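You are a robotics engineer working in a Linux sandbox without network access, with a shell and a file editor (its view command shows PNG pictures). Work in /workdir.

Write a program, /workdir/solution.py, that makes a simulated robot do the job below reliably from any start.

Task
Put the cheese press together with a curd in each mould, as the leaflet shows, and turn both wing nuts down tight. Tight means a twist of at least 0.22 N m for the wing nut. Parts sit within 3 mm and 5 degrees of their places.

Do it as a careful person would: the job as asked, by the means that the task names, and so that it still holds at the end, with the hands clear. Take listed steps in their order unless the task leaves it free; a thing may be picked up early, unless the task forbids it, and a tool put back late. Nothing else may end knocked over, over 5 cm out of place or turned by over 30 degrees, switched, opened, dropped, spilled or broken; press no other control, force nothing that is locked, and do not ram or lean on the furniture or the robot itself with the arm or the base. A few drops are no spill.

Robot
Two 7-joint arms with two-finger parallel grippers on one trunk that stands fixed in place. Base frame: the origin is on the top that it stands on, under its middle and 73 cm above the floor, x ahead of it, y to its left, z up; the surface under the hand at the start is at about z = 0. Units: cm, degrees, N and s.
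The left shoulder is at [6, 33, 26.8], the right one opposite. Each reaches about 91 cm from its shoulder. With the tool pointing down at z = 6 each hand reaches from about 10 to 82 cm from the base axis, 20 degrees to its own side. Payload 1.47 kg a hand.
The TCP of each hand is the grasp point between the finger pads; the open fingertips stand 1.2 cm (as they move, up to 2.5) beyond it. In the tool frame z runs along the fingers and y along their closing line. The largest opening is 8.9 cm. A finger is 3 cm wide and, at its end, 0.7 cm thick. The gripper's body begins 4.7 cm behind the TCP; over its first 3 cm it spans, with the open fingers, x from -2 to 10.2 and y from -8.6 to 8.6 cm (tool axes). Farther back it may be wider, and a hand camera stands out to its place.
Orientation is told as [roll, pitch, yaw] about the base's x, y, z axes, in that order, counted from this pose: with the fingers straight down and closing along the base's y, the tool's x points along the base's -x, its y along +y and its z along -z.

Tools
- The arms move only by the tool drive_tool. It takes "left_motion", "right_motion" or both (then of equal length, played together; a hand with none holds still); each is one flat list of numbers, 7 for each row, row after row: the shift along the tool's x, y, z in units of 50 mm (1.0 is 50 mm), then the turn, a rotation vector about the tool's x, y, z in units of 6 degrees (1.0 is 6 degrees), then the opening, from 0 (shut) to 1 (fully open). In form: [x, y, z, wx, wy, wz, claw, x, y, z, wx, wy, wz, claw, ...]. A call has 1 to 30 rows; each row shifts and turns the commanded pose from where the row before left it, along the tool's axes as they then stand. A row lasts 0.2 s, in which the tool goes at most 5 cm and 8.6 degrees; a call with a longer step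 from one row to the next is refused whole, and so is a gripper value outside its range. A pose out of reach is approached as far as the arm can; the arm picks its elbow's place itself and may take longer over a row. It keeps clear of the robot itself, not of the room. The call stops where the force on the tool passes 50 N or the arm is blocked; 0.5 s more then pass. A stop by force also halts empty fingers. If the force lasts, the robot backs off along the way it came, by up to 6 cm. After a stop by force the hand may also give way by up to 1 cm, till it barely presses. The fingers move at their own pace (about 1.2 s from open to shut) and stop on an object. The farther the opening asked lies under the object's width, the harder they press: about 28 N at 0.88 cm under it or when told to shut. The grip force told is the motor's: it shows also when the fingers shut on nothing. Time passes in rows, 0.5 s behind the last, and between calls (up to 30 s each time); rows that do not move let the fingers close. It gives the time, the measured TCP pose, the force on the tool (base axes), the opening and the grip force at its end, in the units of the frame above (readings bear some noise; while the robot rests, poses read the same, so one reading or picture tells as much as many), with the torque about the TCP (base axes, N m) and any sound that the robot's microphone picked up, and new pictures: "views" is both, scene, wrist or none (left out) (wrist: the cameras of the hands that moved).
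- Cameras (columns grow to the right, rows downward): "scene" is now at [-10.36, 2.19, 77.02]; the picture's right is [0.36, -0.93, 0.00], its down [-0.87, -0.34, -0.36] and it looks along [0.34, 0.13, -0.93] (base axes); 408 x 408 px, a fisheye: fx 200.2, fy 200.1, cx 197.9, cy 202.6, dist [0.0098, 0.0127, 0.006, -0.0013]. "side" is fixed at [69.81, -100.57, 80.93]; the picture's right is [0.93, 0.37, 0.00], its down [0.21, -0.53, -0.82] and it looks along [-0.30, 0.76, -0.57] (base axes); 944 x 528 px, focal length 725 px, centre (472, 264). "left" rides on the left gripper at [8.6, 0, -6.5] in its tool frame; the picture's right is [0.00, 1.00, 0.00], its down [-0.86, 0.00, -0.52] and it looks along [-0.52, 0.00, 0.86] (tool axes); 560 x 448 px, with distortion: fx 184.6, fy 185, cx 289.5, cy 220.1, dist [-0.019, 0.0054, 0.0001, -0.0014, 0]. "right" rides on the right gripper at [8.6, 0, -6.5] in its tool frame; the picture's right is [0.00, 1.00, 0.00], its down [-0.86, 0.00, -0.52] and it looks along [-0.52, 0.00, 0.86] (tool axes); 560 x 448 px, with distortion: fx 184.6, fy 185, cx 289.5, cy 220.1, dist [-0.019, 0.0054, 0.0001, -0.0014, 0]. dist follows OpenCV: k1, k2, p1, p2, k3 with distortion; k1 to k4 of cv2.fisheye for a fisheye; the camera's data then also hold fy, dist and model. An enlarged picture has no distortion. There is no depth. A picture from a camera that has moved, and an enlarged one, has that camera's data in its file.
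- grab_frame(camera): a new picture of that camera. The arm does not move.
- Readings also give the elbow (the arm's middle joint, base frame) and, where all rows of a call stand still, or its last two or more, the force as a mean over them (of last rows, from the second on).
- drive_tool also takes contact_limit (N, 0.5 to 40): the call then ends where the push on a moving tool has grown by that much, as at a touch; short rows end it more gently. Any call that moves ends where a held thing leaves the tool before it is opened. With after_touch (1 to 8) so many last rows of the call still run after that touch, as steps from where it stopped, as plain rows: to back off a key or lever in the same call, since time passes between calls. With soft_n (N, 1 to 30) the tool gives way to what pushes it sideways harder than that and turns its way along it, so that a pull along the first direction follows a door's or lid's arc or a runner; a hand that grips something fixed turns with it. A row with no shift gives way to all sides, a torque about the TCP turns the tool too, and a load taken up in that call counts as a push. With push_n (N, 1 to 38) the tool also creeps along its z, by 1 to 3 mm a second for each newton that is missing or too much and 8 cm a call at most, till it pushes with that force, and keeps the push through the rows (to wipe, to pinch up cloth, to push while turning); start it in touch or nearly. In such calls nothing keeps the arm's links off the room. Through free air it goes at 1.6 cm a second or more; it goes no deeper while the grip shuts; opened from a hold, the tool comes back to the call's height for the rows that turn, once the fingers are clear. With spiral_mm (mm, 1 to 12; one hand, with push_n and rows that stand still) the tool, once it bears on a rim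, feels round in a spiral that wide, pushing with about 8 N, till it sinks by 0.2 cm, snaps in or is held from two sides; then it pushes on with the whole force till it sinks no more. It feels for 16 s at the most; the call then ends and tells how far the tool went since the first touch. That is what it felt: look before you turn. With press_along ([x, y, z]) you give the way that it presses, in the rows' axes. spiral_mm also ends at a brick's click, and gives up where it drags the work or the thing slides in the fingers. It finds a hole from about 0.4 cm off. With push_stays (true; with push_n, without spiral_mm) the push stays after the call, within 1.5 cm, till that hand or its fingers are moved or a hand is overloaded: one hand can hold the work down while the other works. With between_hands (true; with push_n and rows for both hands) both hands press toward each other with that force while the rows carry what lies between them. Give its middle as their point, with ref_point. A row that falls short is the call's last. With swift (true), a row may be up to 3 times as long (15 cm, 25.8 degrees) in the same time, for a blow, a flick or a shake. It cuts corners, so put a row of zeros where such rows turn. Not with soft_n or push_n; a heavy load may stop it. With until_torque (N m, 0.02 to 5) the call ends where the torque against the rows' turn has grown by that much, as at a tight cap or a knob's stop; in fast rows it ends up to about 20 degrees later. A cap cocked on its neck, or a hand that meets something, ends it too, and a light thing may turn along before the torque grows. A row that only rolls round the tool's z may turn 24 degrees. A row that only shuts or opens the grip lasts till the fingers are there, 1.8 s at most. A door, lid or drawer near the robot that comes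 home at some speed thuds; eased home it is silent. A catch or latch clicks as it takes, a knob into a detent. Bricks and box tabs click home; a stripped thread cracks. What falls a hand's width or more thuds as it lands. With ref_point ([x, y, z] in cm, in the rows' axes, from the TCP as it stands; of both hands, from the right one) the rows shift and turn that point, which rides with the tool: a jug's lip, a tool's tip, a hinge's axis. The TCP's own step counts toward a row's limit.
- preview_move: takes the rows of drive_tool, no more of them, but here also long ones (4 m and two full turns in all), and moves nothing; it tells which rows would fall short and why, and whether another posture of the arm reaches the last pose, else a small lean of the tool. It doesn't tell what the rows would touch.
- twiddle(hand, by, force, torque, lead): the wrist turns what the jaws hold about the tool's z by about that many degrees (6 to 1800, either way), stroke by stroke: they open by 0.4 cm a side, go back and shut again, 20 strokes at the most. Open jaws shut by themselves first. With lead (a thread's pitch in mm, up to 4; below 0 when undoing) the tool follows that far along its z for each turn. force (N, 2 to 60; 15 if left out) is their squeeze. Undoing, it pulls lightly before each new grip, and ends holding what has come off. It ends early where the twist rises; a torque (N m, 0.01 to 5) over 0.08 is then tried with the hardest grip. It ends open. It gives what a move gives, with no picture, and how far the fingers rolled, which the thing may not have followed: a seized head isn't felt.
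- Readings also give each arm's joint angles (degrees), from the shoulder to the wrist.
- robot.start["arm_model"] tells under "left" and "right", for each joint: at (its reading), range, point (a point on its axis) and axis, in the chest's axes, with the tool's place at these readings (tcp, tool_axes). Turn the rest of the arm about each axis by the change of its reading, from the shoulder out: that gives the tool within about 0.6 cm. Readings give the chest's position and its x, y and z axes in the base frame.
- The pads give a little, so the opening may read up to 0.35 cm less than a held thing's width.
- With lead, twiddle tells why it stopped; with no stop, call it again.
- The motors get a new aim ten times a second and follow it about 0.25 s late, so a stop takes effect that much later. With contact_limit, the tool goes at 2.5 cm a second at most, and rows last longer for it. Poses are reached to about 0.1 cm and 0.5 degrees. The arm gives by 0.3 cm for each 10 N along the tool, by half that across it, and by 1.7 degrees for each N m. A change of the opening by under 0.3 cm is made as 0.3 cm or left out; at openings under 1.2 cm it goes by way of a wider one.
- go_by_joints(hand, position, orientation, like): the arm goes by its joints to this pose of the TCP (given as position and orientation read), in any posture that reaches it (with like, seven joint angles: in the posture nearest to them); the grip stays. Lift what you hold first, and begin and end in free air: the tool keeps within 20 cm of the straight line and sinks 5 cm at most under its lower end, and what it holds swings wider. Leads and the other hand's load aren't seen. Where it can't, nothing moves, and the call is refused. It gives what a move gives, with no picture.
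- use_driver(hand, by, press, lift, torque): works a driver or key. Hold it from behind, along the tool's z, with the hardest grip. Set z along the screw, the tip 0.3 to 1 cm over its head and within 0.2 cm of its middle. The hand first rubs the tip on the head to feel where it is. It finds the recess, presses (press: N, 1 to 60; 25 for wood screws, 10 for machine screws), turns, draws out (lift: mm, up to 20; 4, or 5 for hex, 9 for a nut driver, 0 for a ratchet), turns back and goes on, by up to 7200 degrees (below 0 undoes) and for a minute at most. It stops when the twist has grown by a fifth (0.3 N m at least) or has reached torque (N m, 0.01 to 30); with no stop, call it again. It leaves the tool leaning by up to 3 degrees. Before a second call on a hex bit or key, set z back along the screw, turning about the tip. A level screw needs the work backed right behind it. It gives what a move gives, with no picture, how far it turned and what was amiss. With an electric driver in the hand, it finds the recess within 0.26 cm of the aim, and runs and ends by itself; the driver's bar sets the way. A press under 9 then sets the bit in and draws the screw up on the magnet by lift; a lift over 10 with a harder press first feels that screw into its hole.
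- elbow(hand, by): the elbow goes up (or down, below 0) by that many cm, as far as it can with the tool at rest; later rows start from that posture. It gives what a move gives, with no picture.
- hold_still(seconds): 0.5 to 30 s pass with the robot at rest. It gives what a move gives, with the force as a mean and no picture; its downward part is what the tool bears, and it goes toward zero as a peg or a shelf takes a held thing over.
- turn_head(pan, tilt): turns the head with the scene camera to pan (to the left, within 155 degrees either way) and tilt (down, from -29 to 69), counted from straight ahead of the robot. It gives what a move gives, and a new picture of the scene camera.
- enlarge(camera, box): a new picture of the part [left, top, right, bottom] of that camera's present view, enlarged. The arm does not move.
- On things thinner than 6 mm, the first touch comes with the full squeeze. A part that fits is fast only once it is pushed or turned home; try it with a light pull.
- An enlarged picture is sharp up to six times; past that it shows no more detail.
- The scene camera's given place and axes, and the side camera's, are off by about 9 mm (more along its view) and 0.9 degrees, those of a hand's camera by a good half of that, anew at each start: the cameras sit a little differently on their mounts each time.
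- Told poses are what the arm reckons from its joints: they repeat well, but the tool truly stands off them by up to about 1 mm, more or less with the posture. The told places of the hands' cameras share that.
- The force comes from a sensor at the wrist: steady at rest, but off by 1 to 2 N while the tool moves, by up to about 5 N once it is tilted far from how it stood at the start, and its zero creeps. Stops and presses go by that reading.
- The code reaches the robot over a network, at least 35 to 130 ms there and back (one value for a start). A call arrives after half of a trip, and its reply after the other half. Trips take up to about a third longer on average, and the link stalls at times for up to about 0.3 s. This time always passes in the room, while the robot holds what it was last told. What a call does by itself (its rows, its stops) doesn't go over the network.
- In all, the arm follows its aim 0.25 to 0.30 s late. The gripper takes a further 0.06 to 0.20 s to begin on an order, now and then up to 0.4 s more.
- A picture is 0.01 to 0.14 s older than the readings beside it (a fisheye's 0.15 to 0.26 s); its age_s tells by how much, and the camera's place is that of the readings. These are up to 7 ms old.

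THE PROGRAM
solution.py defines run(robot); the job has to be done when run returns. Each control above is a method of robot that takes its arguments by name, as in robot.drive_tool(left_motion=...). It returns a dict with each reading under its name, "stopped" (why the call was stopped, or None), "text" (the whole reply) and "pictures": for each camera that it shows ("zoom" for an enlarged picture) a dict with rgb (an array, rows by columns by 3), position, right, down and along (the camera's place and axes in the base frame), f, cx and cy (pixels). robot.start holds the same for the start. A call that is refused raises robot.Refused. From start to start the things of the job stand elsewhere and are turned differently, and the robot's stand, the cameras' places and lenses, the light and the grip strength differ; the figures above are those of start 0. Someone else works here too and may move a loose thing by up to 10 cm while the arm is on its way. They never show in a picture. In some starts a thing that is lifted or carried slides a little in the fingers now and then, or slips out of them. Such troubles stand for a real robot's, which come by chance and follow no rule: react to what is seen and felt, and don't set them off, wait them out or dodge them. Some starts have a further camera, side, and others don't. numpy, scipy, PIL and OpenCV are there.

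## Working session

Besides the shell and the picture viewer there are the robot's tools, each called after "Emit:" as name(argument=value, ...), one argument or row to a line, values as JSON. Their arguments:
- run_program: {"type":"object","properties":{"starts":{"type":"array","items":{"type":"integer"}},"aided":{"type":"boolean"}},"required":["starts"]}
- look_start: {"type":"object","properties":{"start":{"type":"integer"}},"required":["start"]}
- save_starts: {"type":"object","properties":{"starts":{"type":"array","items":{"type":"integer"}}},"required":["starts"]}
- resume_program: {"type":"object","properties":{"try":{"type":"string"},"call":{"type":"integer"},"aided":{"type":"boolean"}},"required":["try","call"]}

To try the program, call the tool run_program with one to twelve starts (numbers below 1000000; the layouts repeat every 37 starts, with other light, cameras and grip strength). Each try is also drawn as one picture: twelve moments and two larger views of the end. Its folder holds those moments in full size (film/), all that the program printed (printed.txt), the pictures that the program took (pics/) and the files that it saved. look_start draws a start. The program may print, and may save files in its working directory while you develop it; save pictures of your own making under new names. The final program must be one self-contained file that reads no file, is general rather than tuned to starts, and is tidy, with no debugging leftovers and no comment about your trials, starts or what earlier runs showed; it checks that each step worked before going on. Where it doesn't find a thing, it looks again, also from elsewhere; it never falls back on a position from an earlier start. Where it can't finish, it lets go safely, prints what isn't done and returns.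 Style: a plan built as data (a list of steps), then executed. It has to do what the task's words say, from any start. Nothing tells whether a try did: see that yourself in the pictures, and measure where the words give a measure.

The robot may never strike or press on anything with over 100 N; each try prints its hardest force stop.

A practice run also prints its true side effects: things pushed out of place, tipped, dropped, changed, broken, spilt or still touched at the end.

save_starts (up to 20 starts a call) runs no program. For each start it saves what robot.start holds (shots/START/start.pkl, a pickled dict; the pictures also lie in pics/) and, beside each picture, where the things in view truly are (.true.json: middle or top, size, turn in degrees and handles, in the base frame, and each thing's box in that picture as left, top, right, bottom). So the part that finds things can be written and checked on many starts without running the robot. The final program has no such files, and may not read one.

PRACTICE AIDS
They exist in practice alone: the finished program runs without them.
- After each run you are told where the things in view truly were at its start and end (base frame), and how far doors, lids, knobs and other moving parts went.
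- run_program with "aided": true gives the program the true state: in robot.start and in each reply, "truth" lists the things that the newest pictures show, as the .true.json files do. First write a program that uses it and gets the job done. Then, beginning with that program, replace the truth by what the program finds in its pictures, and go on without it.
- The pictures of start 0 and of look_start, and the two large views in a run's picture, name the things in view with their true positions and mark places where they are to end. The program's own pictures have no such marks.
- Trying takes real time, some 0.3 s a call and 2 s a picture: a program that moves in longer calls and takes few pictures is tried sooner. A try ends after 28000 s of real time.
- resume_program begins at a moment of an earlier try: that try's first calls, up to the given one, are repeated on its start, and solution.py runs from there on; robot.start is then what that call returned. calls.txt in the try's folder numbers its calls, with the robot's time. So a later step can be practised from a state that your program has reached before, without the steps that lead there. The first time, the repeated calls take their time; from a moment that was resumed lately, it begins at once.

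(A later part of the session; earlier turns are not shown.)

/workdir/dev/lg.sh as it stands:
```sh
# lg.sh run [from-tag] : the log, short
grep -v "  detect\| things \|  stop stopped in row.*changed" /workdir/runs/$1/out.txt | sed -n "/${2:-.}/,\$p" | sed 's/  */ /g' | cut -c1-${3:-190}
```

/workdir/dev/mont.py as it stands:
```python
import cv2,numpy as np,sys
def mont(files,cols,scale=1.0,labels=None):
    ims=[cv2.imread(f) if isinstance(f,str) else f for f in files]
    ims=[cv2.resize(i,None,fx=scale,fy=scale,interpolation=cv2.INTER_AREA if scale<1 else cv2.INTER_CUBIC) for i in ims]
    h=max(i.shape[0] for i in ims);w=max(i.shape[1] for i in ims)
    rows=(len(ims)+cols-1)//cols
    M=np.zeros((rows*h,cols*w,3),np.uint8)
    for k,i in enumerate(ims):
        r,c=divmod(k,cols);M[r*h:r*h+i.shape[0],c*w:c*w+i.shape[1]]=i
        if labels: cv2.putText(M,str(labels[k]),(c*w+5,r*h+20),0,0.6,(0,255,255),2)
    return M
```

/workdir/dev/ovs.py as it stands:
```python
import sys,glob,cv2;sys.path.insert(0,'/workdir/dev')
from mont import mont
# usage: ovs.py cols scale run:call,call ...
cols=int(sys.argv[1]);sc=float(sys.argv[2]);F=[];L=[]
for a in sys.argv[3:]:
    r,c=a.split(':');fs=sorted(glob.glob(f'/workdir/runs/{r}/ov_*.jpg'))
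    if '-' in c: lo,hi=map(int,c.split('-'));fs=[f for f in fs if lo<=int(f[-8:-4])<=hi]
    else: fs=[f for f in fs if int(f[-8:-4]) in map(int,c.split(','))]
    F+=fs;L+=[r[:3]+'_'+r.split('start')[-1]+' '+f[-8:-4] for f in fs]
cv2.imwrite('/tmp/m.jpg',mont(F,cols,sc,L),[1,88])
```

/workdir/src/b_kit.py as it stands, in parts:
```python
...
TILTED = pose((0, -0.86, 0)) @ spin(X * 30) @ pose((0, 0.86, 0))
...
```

Emit:
run_program(
  starts=[1,2,6,13,15,27],
)

```text
start 1: the program ran to its end; ended at 1237 s after 810 calls; force stops 0; side effects: none; picture: runs/025_start1/film.png
truly, at the start (base frame, cm): blue whey pan middle [26.0, 34.5, 2.0], turned -90.0 degrees; mould holder middle [38.8, 34.5, 2.7], turned -90.0 degrees; cheese mould middle [24.5, -18.0, 4.3], turned -90.0 degrees; curd round middle [33.2, -18.0, 3.1], turned -90.0 degrees; wooden plunger middle [41.5, -18.0, 4.6], turned -90.0 degrees; cheese mould middle [15.3, -24.3, 3.3], turned -44.0 degrees; curd round middle [31.8, -26.4, 3.1], turned -157.0 degrees; wooden plunger middle [42.0, -24.8, 4.6], turned -87.0 degrees; cheese mould middle [20.0, -40.5, 3.9], turned -22.0 degrees; curd round middle [31.7, -37.0, 3.1], turned -86.0 degrees; wooden plunger middle [39.9, -41.0, 4.1], turned -61.0 degrees; pale guide bar middle [23.5, 4.0, 1.7], turned -90.0 degrees; dark press bar middle [47.5, 4.0, 1.9], turned -90.0 degrees; red spacer middle [49.9, 31.6, 5.0], turned 58.0 degrees; thick washer middle [48.0, 43.0, 2.1], turned -90.0 degrees; red spacer middle [50.3, 25.5, 5.0], turned -54.0 degrees
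truly, at the end (base frame, cm): blue whey pan middle [35.7, 3.8, 4.1], turned -90.0 degrees; mould holder middle [35.9, 4.0, 5.2], turned -90.0 degrees; cheese mould middle [35.8, 4.0, 6.7], turned -92.0 degrees; curd round middle [36.0, -2.5, 6.0], turned -96.0 degrees; wooden plunger middle [35.7, 4.0, 11.7], turned -94.0 degrees; cheese mould middle [36.1, 10.6, 6.7], turned -111.0 degrees; curd round middle [36.2, 10.4, 6.0], turned -177.0 degrees; wooden plunger middle [35.9, -2.7, 11.7], turned -92.0 degrees; cheese mould middle [36.0, -2.7, 6.7], turned -44.0 degrees; curd round middle [35.7, 3.8, 6.0], turned -90.0 degrees; wooden plunger middle [36.0, 10.6, 11.7], turned -63.0 degrees; pale guide bar middle [35.8, 3.8, 12.3], turned -90.0 degrees; dark press bar middle [35.8, 3.8, 16.2], turned -90.0 degrees; red spacer middle [35.7, 18.0, 7.6], turned 69.0 degrees; thick washer middle [35.6, -10.3, 17.3], turned -97.0 degrees; red spacer middle [35.7, -10.4, 7.6], turned -54.0 degrees

start 2: the program ran to its end; ended at 1060 s after 740 calls; force stops 0; side effects: none; picture: runs/025_start2/film.png
truly, at the start (base frame, cm): blue whey pan middle [26.0, 34.5, 2.0], turned -90.0 degrees; mould holder middle [38.8, 34.5, 2.7], turned -90.0 degrees; cheese mould middle [21.4, -17.9, 4.3], turned -46.0 degrees; curd round middle [31.3, -17.9, 3.1], turned 8.0 degrees; wooden plunger middle [42.8, -25.3, 4.6], turned -5.0 degrees; cheese mould middle [24.5, -26.5, 4.3], turned -90.0 degrees; curd round middle [33.5, -24.6, 3.1], turned -102.0 degrees; wooden plunger middle [49.8, -25.4, 4.6], turned -164.0 degrees; cheese mould middle [24.5, -35.0, 4.3], turned -90.0 degrees; curd round middle [33.2, -35.0, 3.1], turned -90.0 degrees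; wooden plunger middle [41.5, -35.0, 4.6], turned -90.0 degrees; pale guide bar middle [17.3, 5.0, 0.7], turned -92.0 degrees; dark press bar middle [47.5, 4.0, 1.9], turned -90.0 degrees; red spacer middle [48.0, 31.0, 5.0], turned -90.0 degrees; thick washer middle [48.0, 43.0, 2.1], turned -90.0 degrees; red spacer middle [48.0, 25.5, 5.0], turned -90.0 degrees
truly, at the end (base frame, cm): blue whey pan middle [35.6, 3.8, 4.1], turned -90.0 degrees; mould holder middle [35.5, 3.8, 5.2], turned -90.0 degrees; cheese mould middle [35.5, 4.0, 6.7], turned -50.0 degrees; curd round middle [35.6, 10.4, 6.0], turned 31.0 degrees; wooden plunger middle [35.6, 3.9, 11.7], turned -2.0 degrees; cheese mould middle [35.7, -3.0, 6.7], turned -88.0 degrees; curd round middle [35.7, -3.1, 6.0], turned -101.0 degrees; wooden plunger middle [35.7, 10.5, 11.7], turned -164.0 degrees; cheese mould middle [35.6, 10.5, 6.7], turned -80.0 degrees; curd round middle [35.5, 4.2, 6.0], turned -88.0 degrees; wooden plunger middle [35.7, -2.9, 11.7], turned -93.0 degrees; pale guide bar middle [35.7, 3.9, 12.3], turned -90.0 degrees; dark press bar middle [35.7, 3.9, 16.2], turned -90.0 degrees; red spacer middle [35.6, -10.3, 7.6], turned -91.0 degrees; thick washer middle [35.7, 18.1, 17.3], turned -87.0 degrees; red spacer middle [35.8, 18.1, 7.6], turned -69.0 degrees

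start 6: the program ran to its end; ended at 585 s after 395 calls; force stops 0; side effects: none; picture: runs/025_start6/film.png
truly, at the start (base frame, cm): blue whey pan middle [26.0, 34.5, 2.0], turned -90.0 degrees; mould holder middle [38.8, 34.5, 2.7], turned -90.0 degrees; cheese mould middle [15.7, -19.3, 3.3], turned 53.0 degrees; curd round middle [33.2, -18.0, 3.1], turned -90.0 degrees; wooden plunger middle [41.5, -18.0, 4.6], turned -90.0 degrees; cheese mould middle [26.1, -23.5, 4.3], turned 97.0 degrees; curd round middle [33.2, -26.5, 3.1], turned -90.0 degrees; wooden plunger middle [41.5, -26.5, 4.6], turned -90.0 degrees; cheese mould middle [22.1, -35.1, 4.3], turned 103.0 degrees; curd round middle [31.7, -33.2, 3.1], turned 80.0 degrees; wooden plunger middle [39.9, -33.2, 4.6], turned -1.0 degrees; pale guide bar middle [19.5, 2.8, 1.5], turned -90.0 degrees; dark press bar middle [47.4, 6.7, 1.9], turned -88.0 degrees; red spacer middle [50.4, 30.2, 5.0], turned 139.0 degrees; thick washer middle [48.0, 43.0, 2.1], turned -90.0 degrees; red spacer middle [48.0, 25.5, 5.0], turned -90.0 degrees
truly, at the end (base frame, cm): blue whey pan middle [35.5, 3.9, 4.1], turned -90.0 degrees; mould holder middle [35.6, 3.9, 5.2], turned -90.0 degrees; cheese mould middle [35.8, 10.6, 6.8], turned -8.0 degrees; curd round middle [36.0, 10.5, 6.0], turned -97.0 degrees; wooden plunger middle [35.8, 10.7, 11.7], turned -87.0 degrees; cheese mould middle [35.8, 4.0, 6.7], turned 92.0 degrees; curd round middle [35.3, -2.9, 6.0], turned -90.0 degrees; wooden plunger middle [35.8, 4.0, 11.7], turned -89.0 degrees; cheese mould middle [35.5, -2.9, 6.7], turned 144.0 degrees; curd round middle [35.9, 3.9, 6.0], turned 83.0 degrees; wooden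 plunger middle [35.6, -2.9, 11.7], turned 0.0 degrees; pale guide bar middle [19.5, 2.8, 1.5], turned -90.0 degrees; dark press bar middle [47.4, 6.7, 1.9], turned -88.0 degrees; red spacer middle [35.5, -10.1, 7.6], turned 121.0 degrees; thick washer middle [48.0, 43.0, 2.1], turned -90.0 degrees; red spacer middle [35.6, 18.2, 7.6], turned -92.0 degrees

start 13: the program ran to its end; ended at 535 s after 253 calls; force stops 0; side effects: none; picture: runs/025_start13/film.png
truly, at the start (base frame, cm): blue whey pan middle [21.0, 29.5, 2.0], turned -90.0 degrees; mould holder middle [33.8, 29.5, 2.7], turned -90.0 degrees; cheese mould middle [15.8, -22.3, 4.3], turned 178.0 degrees; curd round middle [28.2, -23.0, 3.1], turned -90.0 degrees; wooden plunger middle [36.5, -23.0, 4.6], turned -90.0 degrees; cheese mould middle [19.5, -31.5, 4.3], turned -90.0 degrees; curd round middle [28.2, -31.5, 3.1], turned -90.0 degrees; wooden plunger middle [38.3, -33.7, 4.6], turned -104.0 degrees; cheese mould middle [21.1, -40.5, 4.3], turned 178.0 degrees; curd round middle [28.6, -38.5, 3.1], turned -102.0 degrees; wooden plunger middle [39.4, -43.3, 4.6], turned -35.0 degrees; pale guide bar middle [16.0, -1.3, 1.7], turned 82.0 degrees; dark press bar middle [42.5, -1.0, 1.9], turned -90.0 degrees; red spacer middle [41.1, 25.0, 5.0], turned 164.0 degrees; thick washer middle [43.0, 38.0, 2.1], turned -90.0 degrees; red spacer middle [43.0, 20.5, 5.0], turned -90.0 degrees
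truly, at the end (base frame, cm): blue whey pan middle [30.4, -1.0, 4.1], turned 90.0 degrees; mould holder middle [30.4, -1.0, 5.2], turned -91.0 degrees; cheese mould middle [30.3, -7.6, 6.8], turned -168.0 degrees; curd round middle [30.7, -0.8, 6.0], turned -95.0 degrees; wooden plunger middle [36.5, -23.0, 4.6], turned -90.0 degrees; cheese mould middle [30.7, 5.7, 6.8], turned -106.0 degrees; curd round middle [30.1, -7.5, 6.0], turned -87.0 degrees; wooden plunger middle [38.3, -33.7, 4.6], turned -104.0 degrees; cheese mould middle [30.6, -0.9, 6.8], turned -176.0 degrees; curd round middle [30.9, 5.8, 6.0], turned -89.0 degrees; wooden plunger middle [39.4, -43.3, 4.6], turned -35.0 degrees; pale guide bar middle [16.0, -1.3, 1.7], turned 82.0 degrees; dark press bar middle [42.5, -1.0, 1.9], turned -90.0 degrees; red spacer middle [41.1, 25.0, 5.0], turned 164.0 degrees; thick washer middle [43.0, 38.0, 2.1], turned -90.0 degrees; red spacer middle [43.0, 20.5, 5.0], turned -90.0 degrees

start 15: the program ran to its end; ended at 1269 s after 847 calls; force stops 0; side effects: none; picture: runs/025_start15/film.png
truly, at the start (base frame, cm): blue whey pan middle [21.0, 39.5, 2.0], turned -90.0 degrees; mould holder middle [33.8, 39.5, 2.7], turned -90.0 degrees; cheese mould middle [16.6, -13.0, 4.3], turned 154.0 degrees; curd round middle [28.2, -13.0, 3.1], turned -90.0 degrees; wooden plunger middle [36.5, -13.0, 4.6], turned -90.0 degrees; cheese mould middle [9.7, -22.6, 3.3], turned 146.0 degrees; curd round middle [29.1, -23.1, 3.1], turned 139.0 degrees; wooden plunger middle [36.5, -21.5, 4.6], turned -90.0 degrees; cheese mould middle [20.6, -27.5, 4.3], turned -21.0 degrees; curd round middle [46.2, -19.6, 3.1], turned 45.0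 degrees; wooden plunger middle [36.5, -30.0, 4.6], turned -90.0 degrees; pale guide bar middle [12.6, 9.3, 1.4], turned -75.0 degrees; dark press bar middle [42.5, 9.0, 1.9], turned -90.0 degrees; red spacer middle [41.4, 37.0, 5.0], turned -90.0 degrees; thick washer middle [43.0, 48.0, 2.1], turned -90.0 degrees; red spacer middle [44.0, 29.0, 5.0], turned 17.0 degrees
truly, at the end (base frame, cm): blue whey pan middle [31.8, 8.8, 4.1], turned -85.0 degrees; mould holder middle [31.8, 8.6, 5.2], turned -85.0 degrees; cheese mould middle [31.8, 8.6, 6.7], turned 165.0 degrees; curd round middle [32.6, 1.7, 6.0], turned -84.0 degrees; wooden plunger middle [31.3, 15.3, 11.7], turned -83.0 degrees; cheese mould middle [31.2, 15.2, 6.7], turned 7.0 degrees; curd round middle [31.9, 8.6, 6.0], turned 154.0 degrees; wooden plunger middle [31.9, 8.7, 11.7], turned -86.0 degrees; cheese mould middle [32.5, 1.8, 6.7], turned 12.0 degrees; curd round middle [31.2, 15.0, 6.0], turned 51.0 degrees; wooden plunger middle [32.5, 1.9, 11.7], turned -91.0 degrees; pale guide bar middle [31.9, 8.8, 12.3], turned -85.0 degrees; dark press bar middle [32.0, 8.8, 16.2], turned -85.0 degrees; red spacer middle [30.6, 23.0, 7.6], turned -75.0 degrees; thick washer middle [30.7, 23.0, 17.3], turned -82.0 degrees; red spacer middle [33.1, -5.4, 7.6], turned -22.0 degrees

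start 27: the program ran to its end; ended at 1008 s after 631 calls; force stops 0; side effects: none; picture: runs/025_start27/film.png
truly, at the start (base frame, cm): blue whey pan middle [26.0, 4.5, 2.0], turned -90.0 degrees; mould holder middle [38.8, 4.5, 2.7], turned -90.0 degrees; cheese mould middle [15.0, -43.6, 3.3], turned 118.0 degrees; curd round middle [33.2, -48.0, 3.1], turned -90.0 degrees; wooden plunger middle [41.5, -48.0, 4.6], turned -90.0 degrees; cheese mould middle [13.8, -58.5, 3.3], turned -124.0 degrees; curd round middle [31.4, -55.7, 3.1], turned -49.0 degrees; wooden plunger middle [41.5, -56.5, 4.6], turned -90.0 degrees; cheese mould middle [24.5, -65.0, 4.3], turned -90.0 degrees; curd round middle [33.2, -65.0, 3.1], turned -90.0 degrees; wooden plunger middle [50.7, -70.6, 4.2], turned 149.0 degrees; pale guide bar middle [24.0, -27.3, 1.7], turned -93.0 degrees; dark press bar middle [47.5, -26.0, 1.9], turned -90.0 degrees; red spacer middle [50.0, -0.3, 5.0], turned -67.0 degrees; thick washer middle [48.0, 13.0, 2.1], turned -90.0 degrees; red spacer middle [49.5, -6.8, 5.0], turned 171.0 degrees
truly, at the end (base frame, cm): blue whey pan middle [35.7, -25.9, 4.1], turned -89.0 degrees; mould holder middle [35.7, -26.1, 5.2], turned -90.0 degrees; cheese mould middle [35.7, -19.4, 6.7], turned 74.0 degrees; curd round middle [35.7, -26.4, 6.0], turned -89.0 degrees; wooden plunger middle [35.7, -26.0, 11.7], turned -86.0 degrees; cheese mould middle [35.6, -32.9, 6.7], turned -117.0 degrees; curd round middle [35.5, -33.0, 6.0], turned -41.0 degrees; wooden plunger middle [35.7, -32.7, 11.7], turned -89.0 degrees; cheese mould middle [35.8, -26.2, 6.7], turned -85.0 degrees; curd round middle [35.8, -19.5, 6.0], turned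 -88.0 degrees; wooden plunger middle [35.7, -19.3, 11.7], turned 175.0 degrees; pale guide bar middle [35.6, -25.9, 12.3], turned -90.0 degrees; dark press bar middle [35.6, -25.9, 16.2], turned -89.0 degrees; red spacer middle [35.6, -11.7, 7.6], turned -90.0 degrees; thick washer middle [35.6, -11.6, 17.3], turned -90.0 degrees; red spacer middle [35.8, -40.0, 7.6], turned -178.0 degrees
```

```bash
cd /workdir && cat > dev/sm.sh <<'E'
# sm.sh RUNPREFIX : troubles, spirals and the end of each start
for d in /workdir/runs/$1_start*; do echo "--- $(basename $d) steps: $(grep -a '===== [0-9s]' $d/out.txt | awk '{printf "%s@%d ",$4,$1}' | rev | cut -c1-${3:-70} | rev)"; grep -a "TROUBLE\|spiral \|Error\|real " $d/out.txt | sed 's/  */ /g; s/; the commanded.*//; s/stopped in row . (.* hand): //' | cut -c1-${2:-130} | uniq -f2; done
E
bash dev/sm.sh 025
```

```text
--- 025_start1 steps: 
 158.0 #94 TROUBLE the pan does not sit in its place
 237.5 #148 TROUBLE the mould is not as it should be between the fingers
 248.5 #157 TROUBLE the mould is no longer where it was
 428.6 #275 TROUBLE the right hand did not get there: the held thing left the tool
 589.3 #384 spiral [ 0.24 -0.03 -4.23] it sank and bears again, or is held from two sides
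 601.7 #386 spiral [-0.14 0. -4.54] None
 642.2 #410 spiral [-0.22 -0.04 -4.61] None
 666.7 #412 spiral [-0.51 -0.02 -1.02] None
 712.5 #448 TROUBLE the fingers met something beside the press bar
 763.6 #480 spiral [-0.11 -0.15 -4.04] None
 798.4 #504 spiral [-0.17 -0.08 -2.53] it sank and bears again, or is held from two sides
 859.2 #544 TROUBLE the right hand has no free way
 929.6 #588 spiral [ 0.17 -0.13 -1.16] it sank and bears again, or is held from two sides
1237.4 #810 real 1995.40
--- 025_start13 steps: 
 393.5 #245 TROUBLE curd 3 does not sit in its place
 395.4 #246 TROUBLE no hand can take a curd
KeyError: 'wing nut 1'
 535.2 #253 real 736.17
--- 025_start15 steps: 
 158.5 #92 spiral [-0.77 -0.02 -0.24] it sank and bears again, or is held from two sides
 176.9 #94 spiral [ 0.02 0.24 -0.14] None
 210.0 #115 spiral [-0.08 -0.03 -1.56] it sank and bears again, or is held from two sides
 330.4 #194 TROUBLE the right hand did not get there: the held thing left the tool
 368.3 #217 TROUBLE the fingers missed the curd
 401.9 #238 TROUBLE the right hand did not get there: the held thing left the tool
 766.0 #480 spiral [-0.11 -0.01 -4.69] None
 847.0 #541 TROUBLE the left hand did not get there: the held thing left the tool
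 964.2 #619 spiral [ 0.08 0.14 -1.21] it sank and bears again, or is held from two sides
1268.6 #847 real 1856.42
--- 025_start2 steps: 
 315.2 #197 TROUBLE the fingers missed the curd
 541.0 #353 spiral [-0.18 -0.07 -4.26] None
 606.9 #399 spiral [-0.24 0. -4.12] None
 644.0 #423 spiral [-0.17 0.1 -2.21] it sank and bears again, or is held from two sides
1059.9 #740 real 1613.80
--- 025_start27 steps: 
 133.3 #88 spiral [ 0.08 0. -0.04] it sank and bears again, or is held from two sides
 151.8 #90 spiral [-0.43 0.33 -0.13] None
 176.3 #108 TROUBLE the place for the mould holder is not as it should be
 243.0 #145 spiral [-0.32 -0.06 -1.63] it sank and bears again, or is held from two sides
 545.9 #343 spiral [-0.11 0.01 -7.56] None
 587.2 #367 spiral [ 0.03 -0.11 -4.84] None
 683.8 #437 spiral [-0.1 -0.11 -2.33] it sank and bears again, or is held from two sides
 725.4 #463 spiral [-0.15 0.07 -2.53] it sank and bears again, or is held from two sides
 812.9 #525 TROUBLE the right hand did not get there: the held thing left the tool
 833.3 #540 TROUBLE no hand can take a wing nut
KeyError: 'wing nut 2'
1007.7 #631 real 1507.40
--- 025_start6 steps: 
 294.4 #191 TROUBLE the fingers missed the curd
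 435.3 #297 spiral [-0.14 0.08 -2.1 ] it sank and bears again, or is held from two sides
 527.6 #360 spiral [ 0.24 0.08 -4.72] None
 571.5 #388 TROUBLE no hand can take a guide bar
KeyError: 'wing nut 1'
 584.6 #395 real 767.48dev/sm.sh: line 2: rev: command not found
dev/sm.sh: line 2: rev: command not found
dev/sm.sh: line 2: rev: command not found
dev/sm.sh: line 2: rev: command not found
dev/sm.sh: line 2: rev: command not found
dev/sm.sh: line 2: rev: command not found
dev/sm.sh: line 2: rev: command not found
dev/sm.sh: line 2: rev: command not found
dev/sm.sh: line 2: rev: command not found
dev/sm.sh: line 2: rev: command not found
dev/sm.sh: line 2: rev: command not found
dev/sm.sh: line 2: rev: command not found
```

```bash
cd /workdir && cat > dev/sm.sh <<'E'
# sm.sh RUNPREFIX : troubles, spirals and the end of each start
for d in /workdir/runs/$1_start*; do echo "--- $(basename $d) last: $(grep -a '===== [0-9s]' $d/out.txt | tail -n 1 | sed 's/  */ /g')"; grep -a "TROUBLE\|spiral \|Error\|real \|RESULT" $d/out.txt | sed 's/  */ /g; s/; the commanded.*//; s/stopped in row .* (.* hand): //; s/it sank and.*/sank/; s/TROUBLE/T/' | cut -c1-${2:-130} | uniq -f2; done
E
for s in 1 2 15 27; do echo "--- $s"; bash dev/lg.sh 025_start$s "===== 17" 150 | grep -a "grasp\|surface\|gripped\|lower\|TROUBLE\|=====" | head -n 32; done
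```

```text
--- 1
 834.1 #530 ===== 17
 841.6 #533 grasp right wing nut 13.53 [ 44.04 7.78 3.47 -0.46 0.09 -108.39] [ 30.89 17.23 3.44 -15.5 -57.96 -32.2 ] [-1.4 0. 1.6] 6.40 0.15
 853.9 #539 surface True -0.10 [-0.3 0. 0.8]
 856.7 #541 gripped False 4.49 27.9 [-0.3 0.3 0.5] [0.01 0.02 0.02]
 859.2 #544 TROUBLE the right hand has no free way
 859.2 #544 ===== t6
 868.6 #550 grasp right wing nut 13.53 [ 43.94 7.49 3.48 0.44 -0.09 -108.56] [ 30.89 17.23 3.44 -15.5 -57.96 -32.2 ] [-1.4 0. 1.6] 6.40 0.15
 879.1 #556 surface True -0.14 [ 0.1 -0.1 0.4]
 881.9 #558 gripped False 4.49 27.5 [ 0. -0.1 0.5] [-0.01 0.01 0.01]
 894.1 #566 lower False 0.06 [-0.4 -0.1 1.4] [0.02 0.15 0.02]
 898.0 #570 grasp right wing nut 1.44 [ 31.47 16.56 3.82 0. -0. -16.16] [ 59.1 60.08 21.17 0. -0. -60.85] [0. 0. 2.82] 6.40 0.00
 914.6 #579 gripped False 4.56 23.7 [-0.2 0. 0.7] [-0.01 0.03 0.01]
 924.8 #587 lower True 1.24 [-0.1 -0.8 1.4] [0.01 0.04 0.01]
 931.1 #589 lower True 0.08 [ 0.2 -0.3 0.9] [ 0.03 -0.01 0.01]
 934.8 #593 ===== 18
 934.8 #594 grasp right wing nut 13.54 [ 39.52 -0.65 3.46 0.01 0. 121.26] [ 35.88 7.56 3.44 30.02 -51.95 22.47] [-1.4 0. 1.6] 6.40 0.15
 948.0 #600 surface True -0.10 [0.2 0. 0.9]
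 950.9 #602 gripped False 4.49 27.4 [0. 0. 0.9] [-0.03 0.02 0. ]
 960.9 #610 lower False 0.05 [-2.2 0.1 6.3] [-0.16 0.1 -0.06]
 964.9 #614 grasp right wing nut 0.04 [36.51 7.97 3.82 0. -0. 7.13] [ 36.99 37.79 21.17 0. -0. -38.58] [0. 0. 2.82] 6.40 0.00
 977.6 #623 gripped False 4.56 23.5 [ 0.1 -0.2 0.3] [0.02 0.02 0.01]
 987.5 #631 lower True 0.02 [ 0.4 -0.5 0.7] [-0.01 0.02 0.01]
 992.3 #635 ===== 19
1114.8 #723 ===== s1
1237.4 #810 ===== s2
--- 2
 675.4 #449 ===== 17
 675.4 #450 grasp left wing nut 18.68 [ 66.34 -48.86 3.49 -0.45 1.31 -112.03] [ 64.29 -58.65 3.44 -15.71 -57.91 43.47] [-1.4 0. 1.6] 6.40 0.15
 689.4 #456 surface True 0.00 [-0.5 0.4 0.9]
 692.1 #458 gripped False 4.48 27.5 [0. 0.4 0.5] [-0.06 -0.01 0. ]
 704.4 #466 lower False 0.08 [ 0.1 -0.5 2.6] [0.03 0.08 0. ]
 717.5 #473 grasp right wing nut 0.00 [ 35.81 17.75 3.82 0. -0. -17.34] [ 37.35 37.52 21.17 0. -0. -37.54] [0. 0. 2.82] 6.40 0.00
 730.2 #482 gripped False 4.56 24.0 [-0.2 0.1 0.4] [-0.03 -0.01 0. ]
 740.7 #490 lower True 0.04 [0.1 0.3 0.8] [-0.02 -0.01 0.01]
 745.5 #494 ===== 18
 745.5 #495 grasp right wing nut 13.45 [41.25 0.85 3.49 0.26 -1.5 8.88] [ 34.26 12.19 3.44 -30.17 -51.87 -42.38] [-1.4 0. 1.6] 6.40 0.15
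 757.1 #501 surface True -0.10 [0. 0.2 0.2]
 760.6 #503 gripped False 4.48 27.1 [-0.6 0.1 2.4] [0.01 0.03 0.01]
 770.7 #511 lower True 0.18 [-0.3 -0.2 1.7] [0.08 0.16 0.02]
 774.5 #515 grasp right wing nut 1.56 [ 34.77 11.43 3.82 0. -0. -56.75] [ 59.04 59.94 21.17 0. -0. -59.96] [0. 0. 2.82] 6.40 0.00
 788.8 #524 gripped False 4.56 24.2 [0. 0.4 0.2] [-0.06 0.01 0.01]
 802.8 #537 lower True 0.13 [-0.4 1.1 1. ] [0. 0. 0.01]
 806.6 #541 ===== 19
 924.9 #635 ===== s1
1059.9 #740 ===== s2
--- 15
 896.3 #577 ===== 17
 905.3 #581 grasp right wing nut 13.94 [42.39 31.63 3.48 0.57 -0.9 0.69] [ 26.6 32.17 3.44 -15.66 -57.92 -47.3 ] [-1.4 0. 1.6] 6.40 0.15
 919.0 #587 surface True -0.14 [-0.6 -0.5 2.1]
 921.8 #589 gripped False 4.48 26.3 [-1.1 -1.5 3.8] [ 0.11 0.01 -0.01]
 933.3 #597 lower False -0.06 [ 0.1 -0.1 1.6] [ 0.05 -0.08 0.05]
 937.2 #601 grasp right wing nut 0.10 [ 27.06 31.11 3.82 0. -0. -61.56] [ 37.24 48.49 21.17 0. -0. -48.64] [0. 0. 2.82] 6.40 0.00
 951.2 #610 gripped False 4.56 22.5 [-0.5 -0.4 0.7] [ 0.07 -0.04 -0.01]
 960.1 #618 lower True 1.04 [0.2 0.7 0.4] [ 0.11 -0.03 -0.01]
 965.0 #620 lower False -0.18 [-0.9 -0.9 2.8] [ 0.01 -0.05 0. ]
 969.0 #624 ===== 18
 969.0 #625 grasp right wing nut 14.20 [ 36.51 3.37 3.62 1.06 2.84 -23.88] [ 31.01 23.49 3.53 -30.12 -51.89 -53.62] [-1.4 0. 1.77] 6.40 0.15
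 980.8 #631 surface True -0.34 [-1.2 -0.5 2.1]
 983.7 #633 gripped False 4.48 26.2 [-2.7 -1. 7.4] [ 0.04 0.14 -0.01]
 993.4 #641 lower False -0.05 [-0.6 -0.4 -0.2] [ 0.03 -0.02 0.09]
1002.7 #648 grasp left wing nut 1.91 [ 61.42 -61.66 3.82 0. -0. 15.69] [ 26.56 -22.15 21.17 0. -0. 21.94] [0. 0. 2.82] 6.40 0.00
1018.1 #657 gripped False 4.56 22.7 [ 0. -0.5 1.1] [ 0.11 0.02 -0.01]
1030.6 #667 lower False 0.03 [-0.6 0.1 5.2] [ 0.01 0.06 -0.01]
1035.0 #671 ===== 19
1139.2 #750 ===== s1
1268.6 #847 ===== s2
--- 27
 729.3 #467 ===== 17
 736.8 #470 grasp right wing nut 13.98 [ 49.14 -26.84 3.47 0.61 -0.12 105.59] [ 42.27 -27.03 3.44 42.52 -42.34 72.15] [-1.4 0. 1.6] 6.40 0.15
 749.8 #476 surface True -0.11 [ 1.4 -0.3 0.7]
 752.8 #478 gripped False 4.48 27.4 [ 0.8 -0.3 2.1] [0.09 0.25 0. ]
 761.4 #486 lower False 0.03 [1.6 0. 0.9] [0. 0.23 0.23]
 765.2 #490 grasp right wing nut 0.11 [ 42.48 -26.15 3.82 0. -0. 56.59] [ 30.38 -13.26 21.17 0. -0. 13.72] [0. 0. 2.82] 6.40 0.00
 778.0 #499 gripped False 4.56 23.6 [0.8 0. 2.1] [ 0.02 0.24 -0.01]
 787.7 #507 lower True -0.13 [ 2.5 -1.1 -2.4] [ 0.05 0.24 -0.01]
 791.5 #511 ===== 18
 791.5 #512 grasp right wing nut 13.73 [ 46.36 -43.69 3.49 -0.69 1.02 -102.04] [ 39.45 -34.63 3.44 -42.52 42.34 -100.25] [-1.4 0. 1.6] 6.40 0.15
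 805.0 #518 surface True -0.15 [ 1.3 -0.7 0. ]
 807.8 #520 gripped False 4.48 27.2 [ 1.7 -0.9 -0.1] [ 0.12 0.25 -0.01]
 812.9 #525 TROUBLE the right hand did not get there: stopped in row 8 (right hand): the held thing left the tool; the commanded pose is now the measu
 812.9 #525 ===== t2
 833.3 #540 TROUBLE no hand can take a wing nut
 833.3 #540 ===== t3
 845.7 #541 TROUBLE no hand can take a wing nut
 845.7 #541 ===== t4
 855.9 #542 TROUBLE no hand can take a wing nut
 855.9 #542 ===== t5
 866.5 #543 TROUBLE no hand can take a wing nut
 866.5 #543 ===== t6
 876.6 #544 TROUBLE no hand can take a wing nut
 876.6 #544 ===== t7
 886.8 #545 TROUBLE no hand can take a wing nut
 886.8 #545 ===== t8
1007.7 #631 ===== s1
```

```bash
cd /workdir
ls runs/025_start1 | grep -v "ov_\|state_" ; ls runs/025_start1/pics | head -n 8; head -c 900 shots/1/pics/*scene*.true.json; echo; sed -n '380,386p' runs/025_start1/calls.txt | cut -c1-330; du -sh runs; df -h /workdir | tail -n 1
```

```text
calls.txt
film
film.png
out.txt
pics
printed.txt
solution.py
000_left.json
000_left.png
000_right.json
000_right.png
000_scene.json
000_scene.png
000_side.json
000_side.png
{"time_s": 0.0, "things": [{"name": "blue whey pan", "centre": [26.0, 34.5, 2.0], "size": [23.5, 10.0, 2.0], "yaw": -90.0, "tilt": 0, "foot_top_z": [1.0, 3.0], "box": [123, 246, 181, 285]}, {"name": "mould holder", "centre": [38.8, 34.5, 2.7], "size": [22.5, 9.0, 3.4], "yaw": -90.0, "tilt": 0, "foot_top_z": [1.0, 4.4], "box": [138, 229, 189, 259]}, {"name": "cheese mould", "centre": [24.5, -18.0, 4.3], "size": [5.8, 5.8, 6.5], "yaw": -90.0, "tilt": 0, "foot_top_z": [1.0, 7.5], "box": [262, 290, 282, 311]}, {"name": "curd round", "centre": [33.2, -18.0, 3.1], "size": [4.7, 4.7, 4.2], "yaw": -90.0, "tilt": 0, "foot_top_z": [1.0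, 5.2], "box": [266, 275, 281, 290]}, {"name": "wooden plunger", "centre": [41.5, -18.0, 4.6], "size": [4.9, 4.9, 7.2], "yaw": -90.0, "tilt": 0, "foot_top_z": [1.0, 8.2], "box": [269, 259, 280, 273]}, {"name": "cheese mould", "centre": [15.3, -24.3, 3.3], "size": [5.
380 575.2 s drive_tool
381 575.3 s enlarge
382 576.7 s drive_tool
383 578.5 s drive_tool
384 589.3 s drive_tool
385 590.5 s drive_tool
386 601.7 s drive_tool
966M	runs
/dev/vda        252G  2.6G   79G   4% /
```

```bash
cd /workdir && bash dev/lg.sh 025_start1 "===== 11" 150 | sed -n '1,/===== 17/p' | grep -av "gripped\|  stop" | head -n 75
```

```text
 545.6 #360 ===== 11
 555.9 #364 grasp left spacer 2.17 [43.85 -1.6 9.6 0. -0. 4.02] [ 32.91 -26.35 12.15 0. -0. 26.58] [0. 0. 8.6] 3.80 3.15
 559.3 #367 refit base [ 0.04 0.06 -0. 0. 0. 0.03] 0.92 0.54 75
 561.7 #370 refit spacer [ 0.06 0.06 -0. 0. 0. -0. ] 0.91 0.99 42
 571.1 #376 hold 0 0 0 [-0. 0.01 -0.01 -0.06 2.66 0.01] 0.48 0.87 37 1.85 22.0
 571.1 #376 hold 0.40 0 0 [ 0.01 0.01 0.48 -0.2 5.64 0.04] 0.67 0.89 39 1.85 22.0
 573.8 #379 hold 0 0 0 [ 0.03 -0. 0.07 -0.02 -0.36 0. ] 0.63 0.92 39 1.85 22.1
 573.8 #379 hold 0.40 0 0 [ 0.15 -0.01 0.45 -0.01 -2.8 0. ] 0.76 0.95 40 1.85 22.1
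 573.8 #379 refit base [-0.02 -0.07 0. 0. 0. 0.01] 0.89 0.48 85
 575.2 #381 hold 0 0 0 [-0.03 0.01 0.05 0.02 0.22 -0. ] 0.69 0.96 40 1.85 22.0
 575.2 #381 refit base [-0.01 0.02 -0. 0. 0. 0.03] 0.87 0.49 83
 578.5 #383 lower True 13.17 [0. 0.3 1. ] [-0.04 -0.01 0. ]
 578.5 #384 stop stopped in row 2 (left hand): it sank and bears again, or is held from
 589.3 #384 spiral [ 0.24 -0.03 -4.23] stopped in row 2 (left hand): it sank and bears again, or is held from two sides; the commanded pose is now the
 590.5 #385 lower True 8.88 [-0.2 0.6 0.9] [-0.02 0.03 0. ]
 601.7 #386 spiral [-0.14 0. -4.54] None
 604.3 #387 lower False 0.03 [-0.2 0.4 -0.3] [-0.07 0. 0. ]
 608.3 #391 refit spacer [ 0.06 0.04 -0. -0.01 0. -0. ] 0.85 0.99 26
 608.3 #391 refit spacer [ 0.02 0.03 -0.06 -0.09 0.46 -0. ] 0.85 0.99 26
 608.3 #391 ===== 12
 608.3 #392 grasp left spacer 2.80 [ 44.88 -9.34 9.6 -0. -0. -26.23] [ 52.25 -55.43 12.15 0. -0. 25.73] [0. 0. 8.6] 3.80 3.15
 612.0 #395 refit base [-0.02 -0.05 -0.02 0. 0. -0.06] 0.71 0.79 82
 615.5 #398 refit spacer [ 0.04 -0.05 -0.02 0. 0. -0. ] 0.90 0.99 42
 624.8 #404 hold 0 0 0 [ 0.05 0.04 0.15 -0.34 -0.91 -0.01] 0.94 0.98 37 1.85 23.3
 628.5 #407 hold 0 0 0 [-0.08 -0.01 0.08 -0.09 0.56 -0. ] 0.92 0.99 37 1.85 23.3
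 628.5 #407 refit base [-0.01 -0.06 -0.05 0. -0. -0.01] 0.87 0.61 124
 632.6 #409 lower True 12.60 [0.2 0.4 1.4] [-0.04 0.06 -0.01]
 642.2 #410 spiral [-0.22 -0.04 -4.61] None
 646.3 #411 lower True 0.32 [-0.6 0.4 -0.9] [-0.08 0.05 -0.01]
 666.7 #412 spiral [-0.51 -0.02 -1.02] None
 666.7 #412 lower False -0.70 [ 2.4 -1.4 1.1] [-0.09 -0.05 0.01]
 670.9 #416 refit spacer [ 0.23 0.26 0. -0.01 0. 0. ] 0.75 0.99 27
 670.9 #416 refit spacer [ 0.2 0.25 0.01 -0.14 0.27 -0. ] 0.76 0.99 27
 670.9 #416 ===== 13
 670.9 #417 grasp left guide bar 0.55 [ 33.82 -58.57 3.64 0. 0. -31.11] [ 41.2 -44.35 14.19 0. -0. -45.42] [0. 0. 2.64] 5.80 0.00
 673.8 #420 refit base [-0.05 -0.05 -0.04 0. -0. -0.82] 0.82 0.75 234
 676.8 #423 refit guide bar [-0.1 -0.12 -0.07 0. -0. -0.1 ] 0.83 0.98 164
 686.9 #429 hold 0 0 0 [-0.05 0.03 0.14 0.06 0.15 -0.19] 0.91 0.57 115 4.0 26.9
 689.6 #432 hold 0 0 0 [-0. 0.01 0.01 0.07 -0.08 -0.05] 0.96 0.81 116 4.0 26.3
 689.6 #432 refit base [0. 0. 0. 0. 0. 0.] 0.00 0.50 0
 697.1 #434 lower True -0.17 [ 0.2 0.7 -0.1] [-0.06 0.02 0.01]
 700.8 #438 refit guide bar [-0.09 -0.02 -0.03 0. 0.03 -0.03] 0.81 0.72 138
 700.8 #438 refit guide bar [-0.02 -0.02 -0.19 -0.06 0.05 -0.02] 0.90 0.72 137
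 700.8 #438 ===== 14
 700.8 #439 grasp left press bar 0.47 [ 50.69 -34.89 3.76 0. 0. -55.07] [ 41.12 -44.35 18.06 0. -0. -46.24] [0. 0. 2.76] 5.00 0.00
 702.6 #442 refit base [-0.04 -0.06 -0.03 -0. -0. -0.04] 0.84 0.80 227
 705.6 #445 refit press bar [ 0.02 -0.02 -0.03 -0. -0. 0.11] 0.94 0.85 117
 712.5 #448 TROUBLE the fingers met something beside the press bar
 712.5 #448 ===== t5
 727.4 #461 recheck pan True 0.59 0.68 402
 727.4 #461 recheck mould holder True 0.81 0.42 197
 727.4 #461 recheck guide bar True 0.90 0.45 847
 727.4 #461 recheck press bar False 0.13 0.64 738
 727.4 #461 recheck mould True 0.68 0.74 132
 727.4 #461 recheck mould True 0.73 0.71 140
 727.4 #461 recheck curd True 0.00 0.50 0
 727.4 #461 recheck curd True 0.00 0.50 0
 727.4 #461 recheck curd True 0.00 0.50 0
 727.4 #461 recheck plunger True 0.65 0.56 97
 727.4 #461 recheck plunger True 0.63 0.47 90
 727.4 #461 recheck plunger True 0.59 0.48 89
 727.4 #461 recheck spacer True 0.66 0.97 42
 727.4 #461 recheck spacer True 0.69 0.96 41
 727.4 #461 recheck mould True 0.68 0.77 132
 727.4 #462 grasp left press bar 0.92 [ 55.22 -38.64 3.76 -0. 0. -51.13] [ 41.05 -44.37 18.06 0. -0. -46.26] [0. 0. 2.76] 5.00 0.00
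 736.3 #465 refit base [ 0.2 0.03 -0.01 0. -0. 0.05] 0.84 0.76 225
 738.9 #468 refit press bar [ 0.2 -0.04 -0.02 -0. -0. 0.02] 0.93 0.89 116
 748.2 #474 hold 0 0 0 [-0.02 0.03 0.05 -0.03 -0.14 -0.39] 0.75 0.48 72 3.2 26.4
 748.2 #474 hold 0.40 0 0 [-0.09 0.03 0.17 0.06 -0.47 -0.37] 0.71 0.49 71 3.2 26.4
 748.2 #474 hold 0 0 10 [-0.05 -0.03 -0.14 0.1 4.04 -0.97] 0.59 0.48 66 3.2 26.4
 748.2 #474 hold 0 0 -10 [ 0.03 -0.01 -0.07 0.11 -5.43 0.61] 0.54 0.50 78 3.2 26.4
 748.2 #474 hold 0.90 0 0 [ 0.02 0.13 0.79 0.11 -0.58 -0.18] 0.44 0.52 72 3.2 26.4
 748.2 #474 hold 0.40 0 22 [ 0.06 -0.03 0.44 -0.02 21.36 -0.3 ] 0.25 0.59 47 3.2 26.4
 748.2 #474 hold 0.40 0 -22 [ 0.02 0.07 0.37 0.1 -19.12 2.97] 0.47 0.61 72 3.2 26.4
 748.2 #474 hold 0 0 40 [ 0. 0. 0. 0. 40. 0.] 0.00 0.76 0 3.2 26.4
```

```bash
cd /workdir && for s in 1 15 27; do echo "--- $s"; bash dev/lg.sh 025_start$s "===== 00" 135 | sed -n '1,/===== 02/p' | grep -av "gripped\|  stop\|recheck\| stop \|===== t" | sed 's/stopped in row.*//' | head -n 27; done
```

```text
--- 1
 85.9 #63 ===== 00
 120.2 #68 grasp left pan 1.02 [25.01 3.69 4.1 0. 0. 86.45] [ 45.01 -40.09 6.2 0. -0. 130.16] [ 0. -4.85 3.1 ] 2.10 0.00
 125.4 #71 refit base [-0.06 0.02 -0.06 0. 0. 0.24] 0.90 0.99 251
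 130.5 #74 refit pan [ 0.09 -0.02 -0.12 -0. -0. 0.23] 0.90 0.99 202
 140.8 #80 hold 0 0 0 [ 0.04 0.03 0.04 -0.87 0.13 -0.22] 0.80 0.99 80 0.29 25.7
 145.7 #83 hold 0 0 0 [ 0.03 0.05 -0.14 -2.48 0.53 0.27] 0.82 0.99 81 0.29 25.5
 145.7 #83 refit base [-0. -0.03 -0. -0. 0. -0.01] 0.97 0.90 31
 146.9 #85 hold 0 0 0 [ 0.08 -0.01 0.34 0.8 -0.45 -0.48] 0.85 0.98 86 0.29 25.2
 146.9 #85 refit base [-0. 0.02 0. 0. 0. 0.02] 0.97 0.83 56
 148.0 #87 hold 0 0 0 [ 0.03 -0.02 0.19 1. 0.14 0.11] 0.86 0.99 83 0.29 25.3
 148.0 #87 refit base [-0. -0.01 0. 0. 0. 0. ] 0.97 0.92 59
 153.7 #90 lower True 0.16 [ 0.3 0.5 -0.1] [-0.23 0. -0.03]
 158.0 #94 refit pan [ 0.18 0.14 0. -0.01 -0.04 -0.17] 0.85 0.99 182
 158.0 #94 refit pan [ 0.19 0.18 0.09 0.05 -1.04 0.21] 0.93 0.99 182
 158.0 #94 TROUBLE the pan does not sit in its place
 159.9 #96 grasp left pan 2.02 [ 38.3 -49.45 6.29 -1.04 -0.06 -40.03] [ 38.07 -49.51 6.2 0. -0. -40.18] [ 0. -4.85 3.1 ] 2.10 0.00
 165.6 #99 refit base [-0.12 -0.02 -0.03 -0. -0. -0.01] 0.94 0.70 163
 166.8 #102 refit pan [-0.01 -0.07 0.01 0.09 -0.48 -0.17] 0.90 0.99 198
 177.1 #108 hold 0 0 0 [ 0.05 0.02 0.03 -0.67 0.17 -0.17] 0.91 0.99 80 0.29 25.3
 180.3 #111 hold 0 0 0 [-0.02 0.01 0.01 0.17 0.34 0.09] 0.87 0.99 79 0.29 25.6
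 180.3 #111 refit base [ 0. -0. 0. -0. -0. -0.07] 0.94 0.51 49
 184.7 #113 lower True -0.08 [ 0.2 0.3 -1.7] [-0.03 0.11 -0.01]
 188.4 #117 refit pan [ 0.09 0.07 -0.06 0.05 0.02 -0.09] 0.90 0.99 182
 188.4 #117 refit pan [ 0.08 0.04 -0.14 0.07 0.17 -0.12] 0.95 0.98 182
 188.4 #117 ===== 01
 188.4 #118 grasp left mould holder 3.15 [33.17 8.59 3.79 -0. 0. -8.44] [ 38.89 -40.71 6.29 0. -0. 40.86] [0. 3.35 2.79] 3.10 0.00
 193.7 #121 refit mould holder [-0.03 -0.03 -0.01 0. 0. 0.06] 0.94 0.91 272
--- 15
 82.9 #64 ===== 00
 120.4 #69 grasp left pan 0.62 [21.06 18.27 4.1 0. -0. 71.68] [ 38.08 -39.32 6.2 -0. -0. 129.14] [ 0. -4.85 3.1 ] 2.10 0.00
 124.2 #72 refit base [-0.03 -0.08 0. 0. 0. 0.12] 0.86 0.97 249
 128.7 #75 refit pan [-0.05 0. -0.06 0. 0. -0.01] 0.87 0.99 185
 137.8 #81 hold 0 0 0 [-0. 0.03 -0.34 -3.95 0.11 0.07] 0.82 0.99 87 0.28 24.1
 142.9 #84 hold 0 0 0 [-0.01 0. 0.01 -0.16 0.1 -0.02] 0.81 0.98 87 0.28 24.7
 142.9 #84 refit base [-0. 0. -0. 0. 0. 0.07] 0.96 0.75 31
 144.0 #86 hold 0 0 0 [-0.05 -0. 0. 0.02 0.02 0.03] 0.84 0.99 87 0.28 23.9
 144.0 #86 refit base [ 0. -0. 0. -0. 0. 0.04] 0.96 0.75 31
 145.2 #88 hold 0 0 0 [-0.03 -0. 0.01 0.07 0.02 0.01] 0.85 0.99 88 0.28 24.2
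 145.2 #88 refit base [-0. -0. 0. -0. -0. -0.01] 0.96 0.75 31
 150.0 #91 lower True 0.61 [-0.7 0.4 2.2] [ 0.03 0. -0.02]
 158.5 #92 spiral [-0.77 -0.02 -0.24] 
 159.7 #93 lower True 0.36 [ 0.2 -0.1 -0.5] [ 0.02 -0.05 -0.01]
 176.9 #94 spiral [ 0.02 0.24 -0.14] None
 178.1 #95 lower True 0.17 [ 0.4 -0.1 0.5] [ 0.07 -0.03 0. ]
 182.3 #99 refit pan [-0.08 0.04 -0. 0.01 -0.01 -0.19] 0.51 0.91 177
 182.3 #99 refit pan [-0.29 -0.1 -0.13 -4.36 -1.34 -0.6 ] 0.54 0.88 185
 182.3 #99 ===== 01
 182.3 #100 grasp left mould holder 3.15 [ 29.68 19.51 3.79 0. 0. -19.56] [ 32.27 -39.93 6.29 0. -0. 39.78] [0. 3.35 2.79] 3.10 0.00
 187.0 #103 refit mould holder [-0. 0.01 0.06 -0. 0. -0.05] 0.92 0.92 274
 196.3 #109 hold 0 0 0 [ 0.11 0. -0.09 0.05 0.06 0.02] 0.69 0.88 239 1.09 22.2
 201.1 #112 hold 0 0 0 [ 0. 0.01 -0.01 0.08 0.2 -0.04] 0.72 0.89 239 1.09 22.4
 201.1 #112 refit pan [-0.19 -0. -0.01 -0. 0. 0.65] 0.39 0.76 135
 204.8 #114 lower True 1.67 [-0.2 0.2 1.5] [-0.02 -0.07 0.01]
 210.0 #115 spiral [-0.08 -0.03 -1.56] 
 211.3 #116 lower True 0.08 [-0.2 0.2 2.5] [-0.04 -0.04 0.01]
--- 27
 78.5 #64 ===== 00
 78.5 #65 grasp right pan 0.53 [44.92 56.52 4.1 0. -0. 33.46] [35.03 11.59 6.2 -0. -0. 78.6 ] [ 0. -4.85 3.1 ] 2.10 0.00
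 101.8 #68 refit base [ 0.01 -0.12 -0.04 -0. -0. -0.2 ] 0.96 0.98 251
 106.1 #71 refit pan [-0.08 0.18 -0.09 -0. 0. -0.01] 0.90 0.99 182
 115.3 #77 hold 0 0 0 [ 0.11 0.09 -0.28 -4.46 1.37 -0.21] 0.63 0.99 93 0.27 25.6
 115.3 #77 hold 0 -4.00 0 [ 0.03 0.08 0.22 -1.52 -0.27 -0.21] 0.89 0.99 94 0.27 25.6
 120.2 #80 hold 0 0 0 [ 0.06 0.01 -0.2 -1.61 0.32 0.1 ] 0.91 0.99 95 0.27 25.7
 120.2 #80 refit base [ 0. -0.04 0. -0. 0. 0. ] 0.97 0.75 31
 121.3 #82 hold 0 0 0 [ 0.03 -0.01 -0.08 -0.47 -0.02 0.04] 0.88 0.99 96 0.27 25.1
 121.3 #82 refit base [-0. 0.02 -0. 0. 0. 0.02] 0.98 0.75 30
 122.3 #84 hold 0 0 0 [-0.04 0. -0.12 -0.79 -0.03 -0.03] 0.92 0.99 96 0.27 25.3
 122.3 #84 refit base [ 0. -0.01 0. -0. 0. 0.01] 0.98 0.75 32
 127.1 #87 lower True 0.38 [ 0.5 -0.2 -1.5] [ 0. 0.02 -0.01]
 133.3 #88 spiral [ 0.08 0. -0.04] 
 134.6 #89 lower True 0.34 [ 0.1 -0.3 -0.5] [-0.16 0.01 -0.04]
 151.8 #90 spiral [-0.43 0.33 -0.13] None
 153.1 #91 lower True 0.22 [ 0.1 -0.3 1. ] [ 0.02 0.01 -0.03]
 156.7 #95 refit pan [-0. 0.2 0.01 -0.01 0.01 0.05] 0.47 0.88 181
 156.7 #95 refit pan [-0.01 0.09 0.13 -5.41 0.72 0.32] 0.53 0.89 181
 156.7 #95 ===== 01
 156.7 #96 grasp right mould holder 1.34 [ 49.72 48.89 2.84 0. 0. -48.94] [ 30.64 13.27 5.34 0. -0. -13.2 ] [0. 0. 1.84] 8.90 0.00
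 161.9 #99 refit mould holder [ 0.05 -0.11 0.05 -0. -0. -0.01] 0.95 0.88 273
 171.4 #105 hold 0 0 0 [-0.04 0.09 -0.02 0.27 0.07 -0.13] 0.77 0.85 227 7.75 26.6
 176.3 #108 hold 0 0 0 [-0.01 0.02 0.01 0.08 0.15 -0.05] 0.81 0.85 227 7.75 26.3
 176.3 #108 refit pan [ 0.06 0.05 -0.01 0. -0. 0.09] 0.35 0.77 135
 176.3 #108 TROUBLE the place for the mould holder is not as it should be
 183.2 #112 hold 0 0 0 [ 0. -0. 0. 0.07 -0.03 0.11] 0.80 0.75 227 7.75 27.1
```

```bash
cd /workdir && bash dev/lg.sh 025_start13 "===== 07" 150 | head -n 16;  python3 dev/ovs.py 3 0.5 025_start13:232-245
```

```text
 362.7 #225 ===== 07
 362.7 #226 grasp right curd 1.60 [ 23.35 -13.5 5.99 0. -0. 49.95] [ 45.85 57.74 8.91 0. -0. -12.92] [0. 0. 5.01] 6.50 3.60
 367.7 #229 refit curd [ 0.05 0.11 0.01 -0. -0. 0. ] 0.89 0.96 68
 373.1 #232 stop stopped in row 1 (right hand): the held thing left the tool; the comma
 376.2 #233 gripped False 4.08 2.6 [-0.6 0.1 0.3] [-0.02 -0.04 0.01]
 378.7 #236 hold 0 0 0 [ 0.07 -0.05 0.18 0.16 0.21 -0.04] 0.85 0.98 57 4.08 2.0
 383.8 #239 hold 0 0 0 [-0.03 -0. 0.04 0.11 0.14 0.02] 0.81 0.99 56 4.08 2.1
 383.8 #239 refit mould [-0.02 0.07 -0. 0. 0. 0. ] 0.93 0.88 51
 389.6 #241 lower False 0.04 [ 0.2 -0.1 -0.5] [0. 0.03 0. ]
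 393.5 #245 refit curd [-0.41 0.22 -0.01 -0. -0. 0. ] 0.75 0.98 26
 393.5 #245 refit curd [-0.11 0.21 -0.54 0.1 -0.62 -0. ] 0.92 0.97 28
 393.5 #245 TROUBLE curd 3 does not sit in its place
 393.5 #245 ===== t1
 395.4 #246 TROUBLE no hand can take a curd
 395.4 #246 ===== t2
 415.1 #247 TROUBLE no hand can take a curd
```

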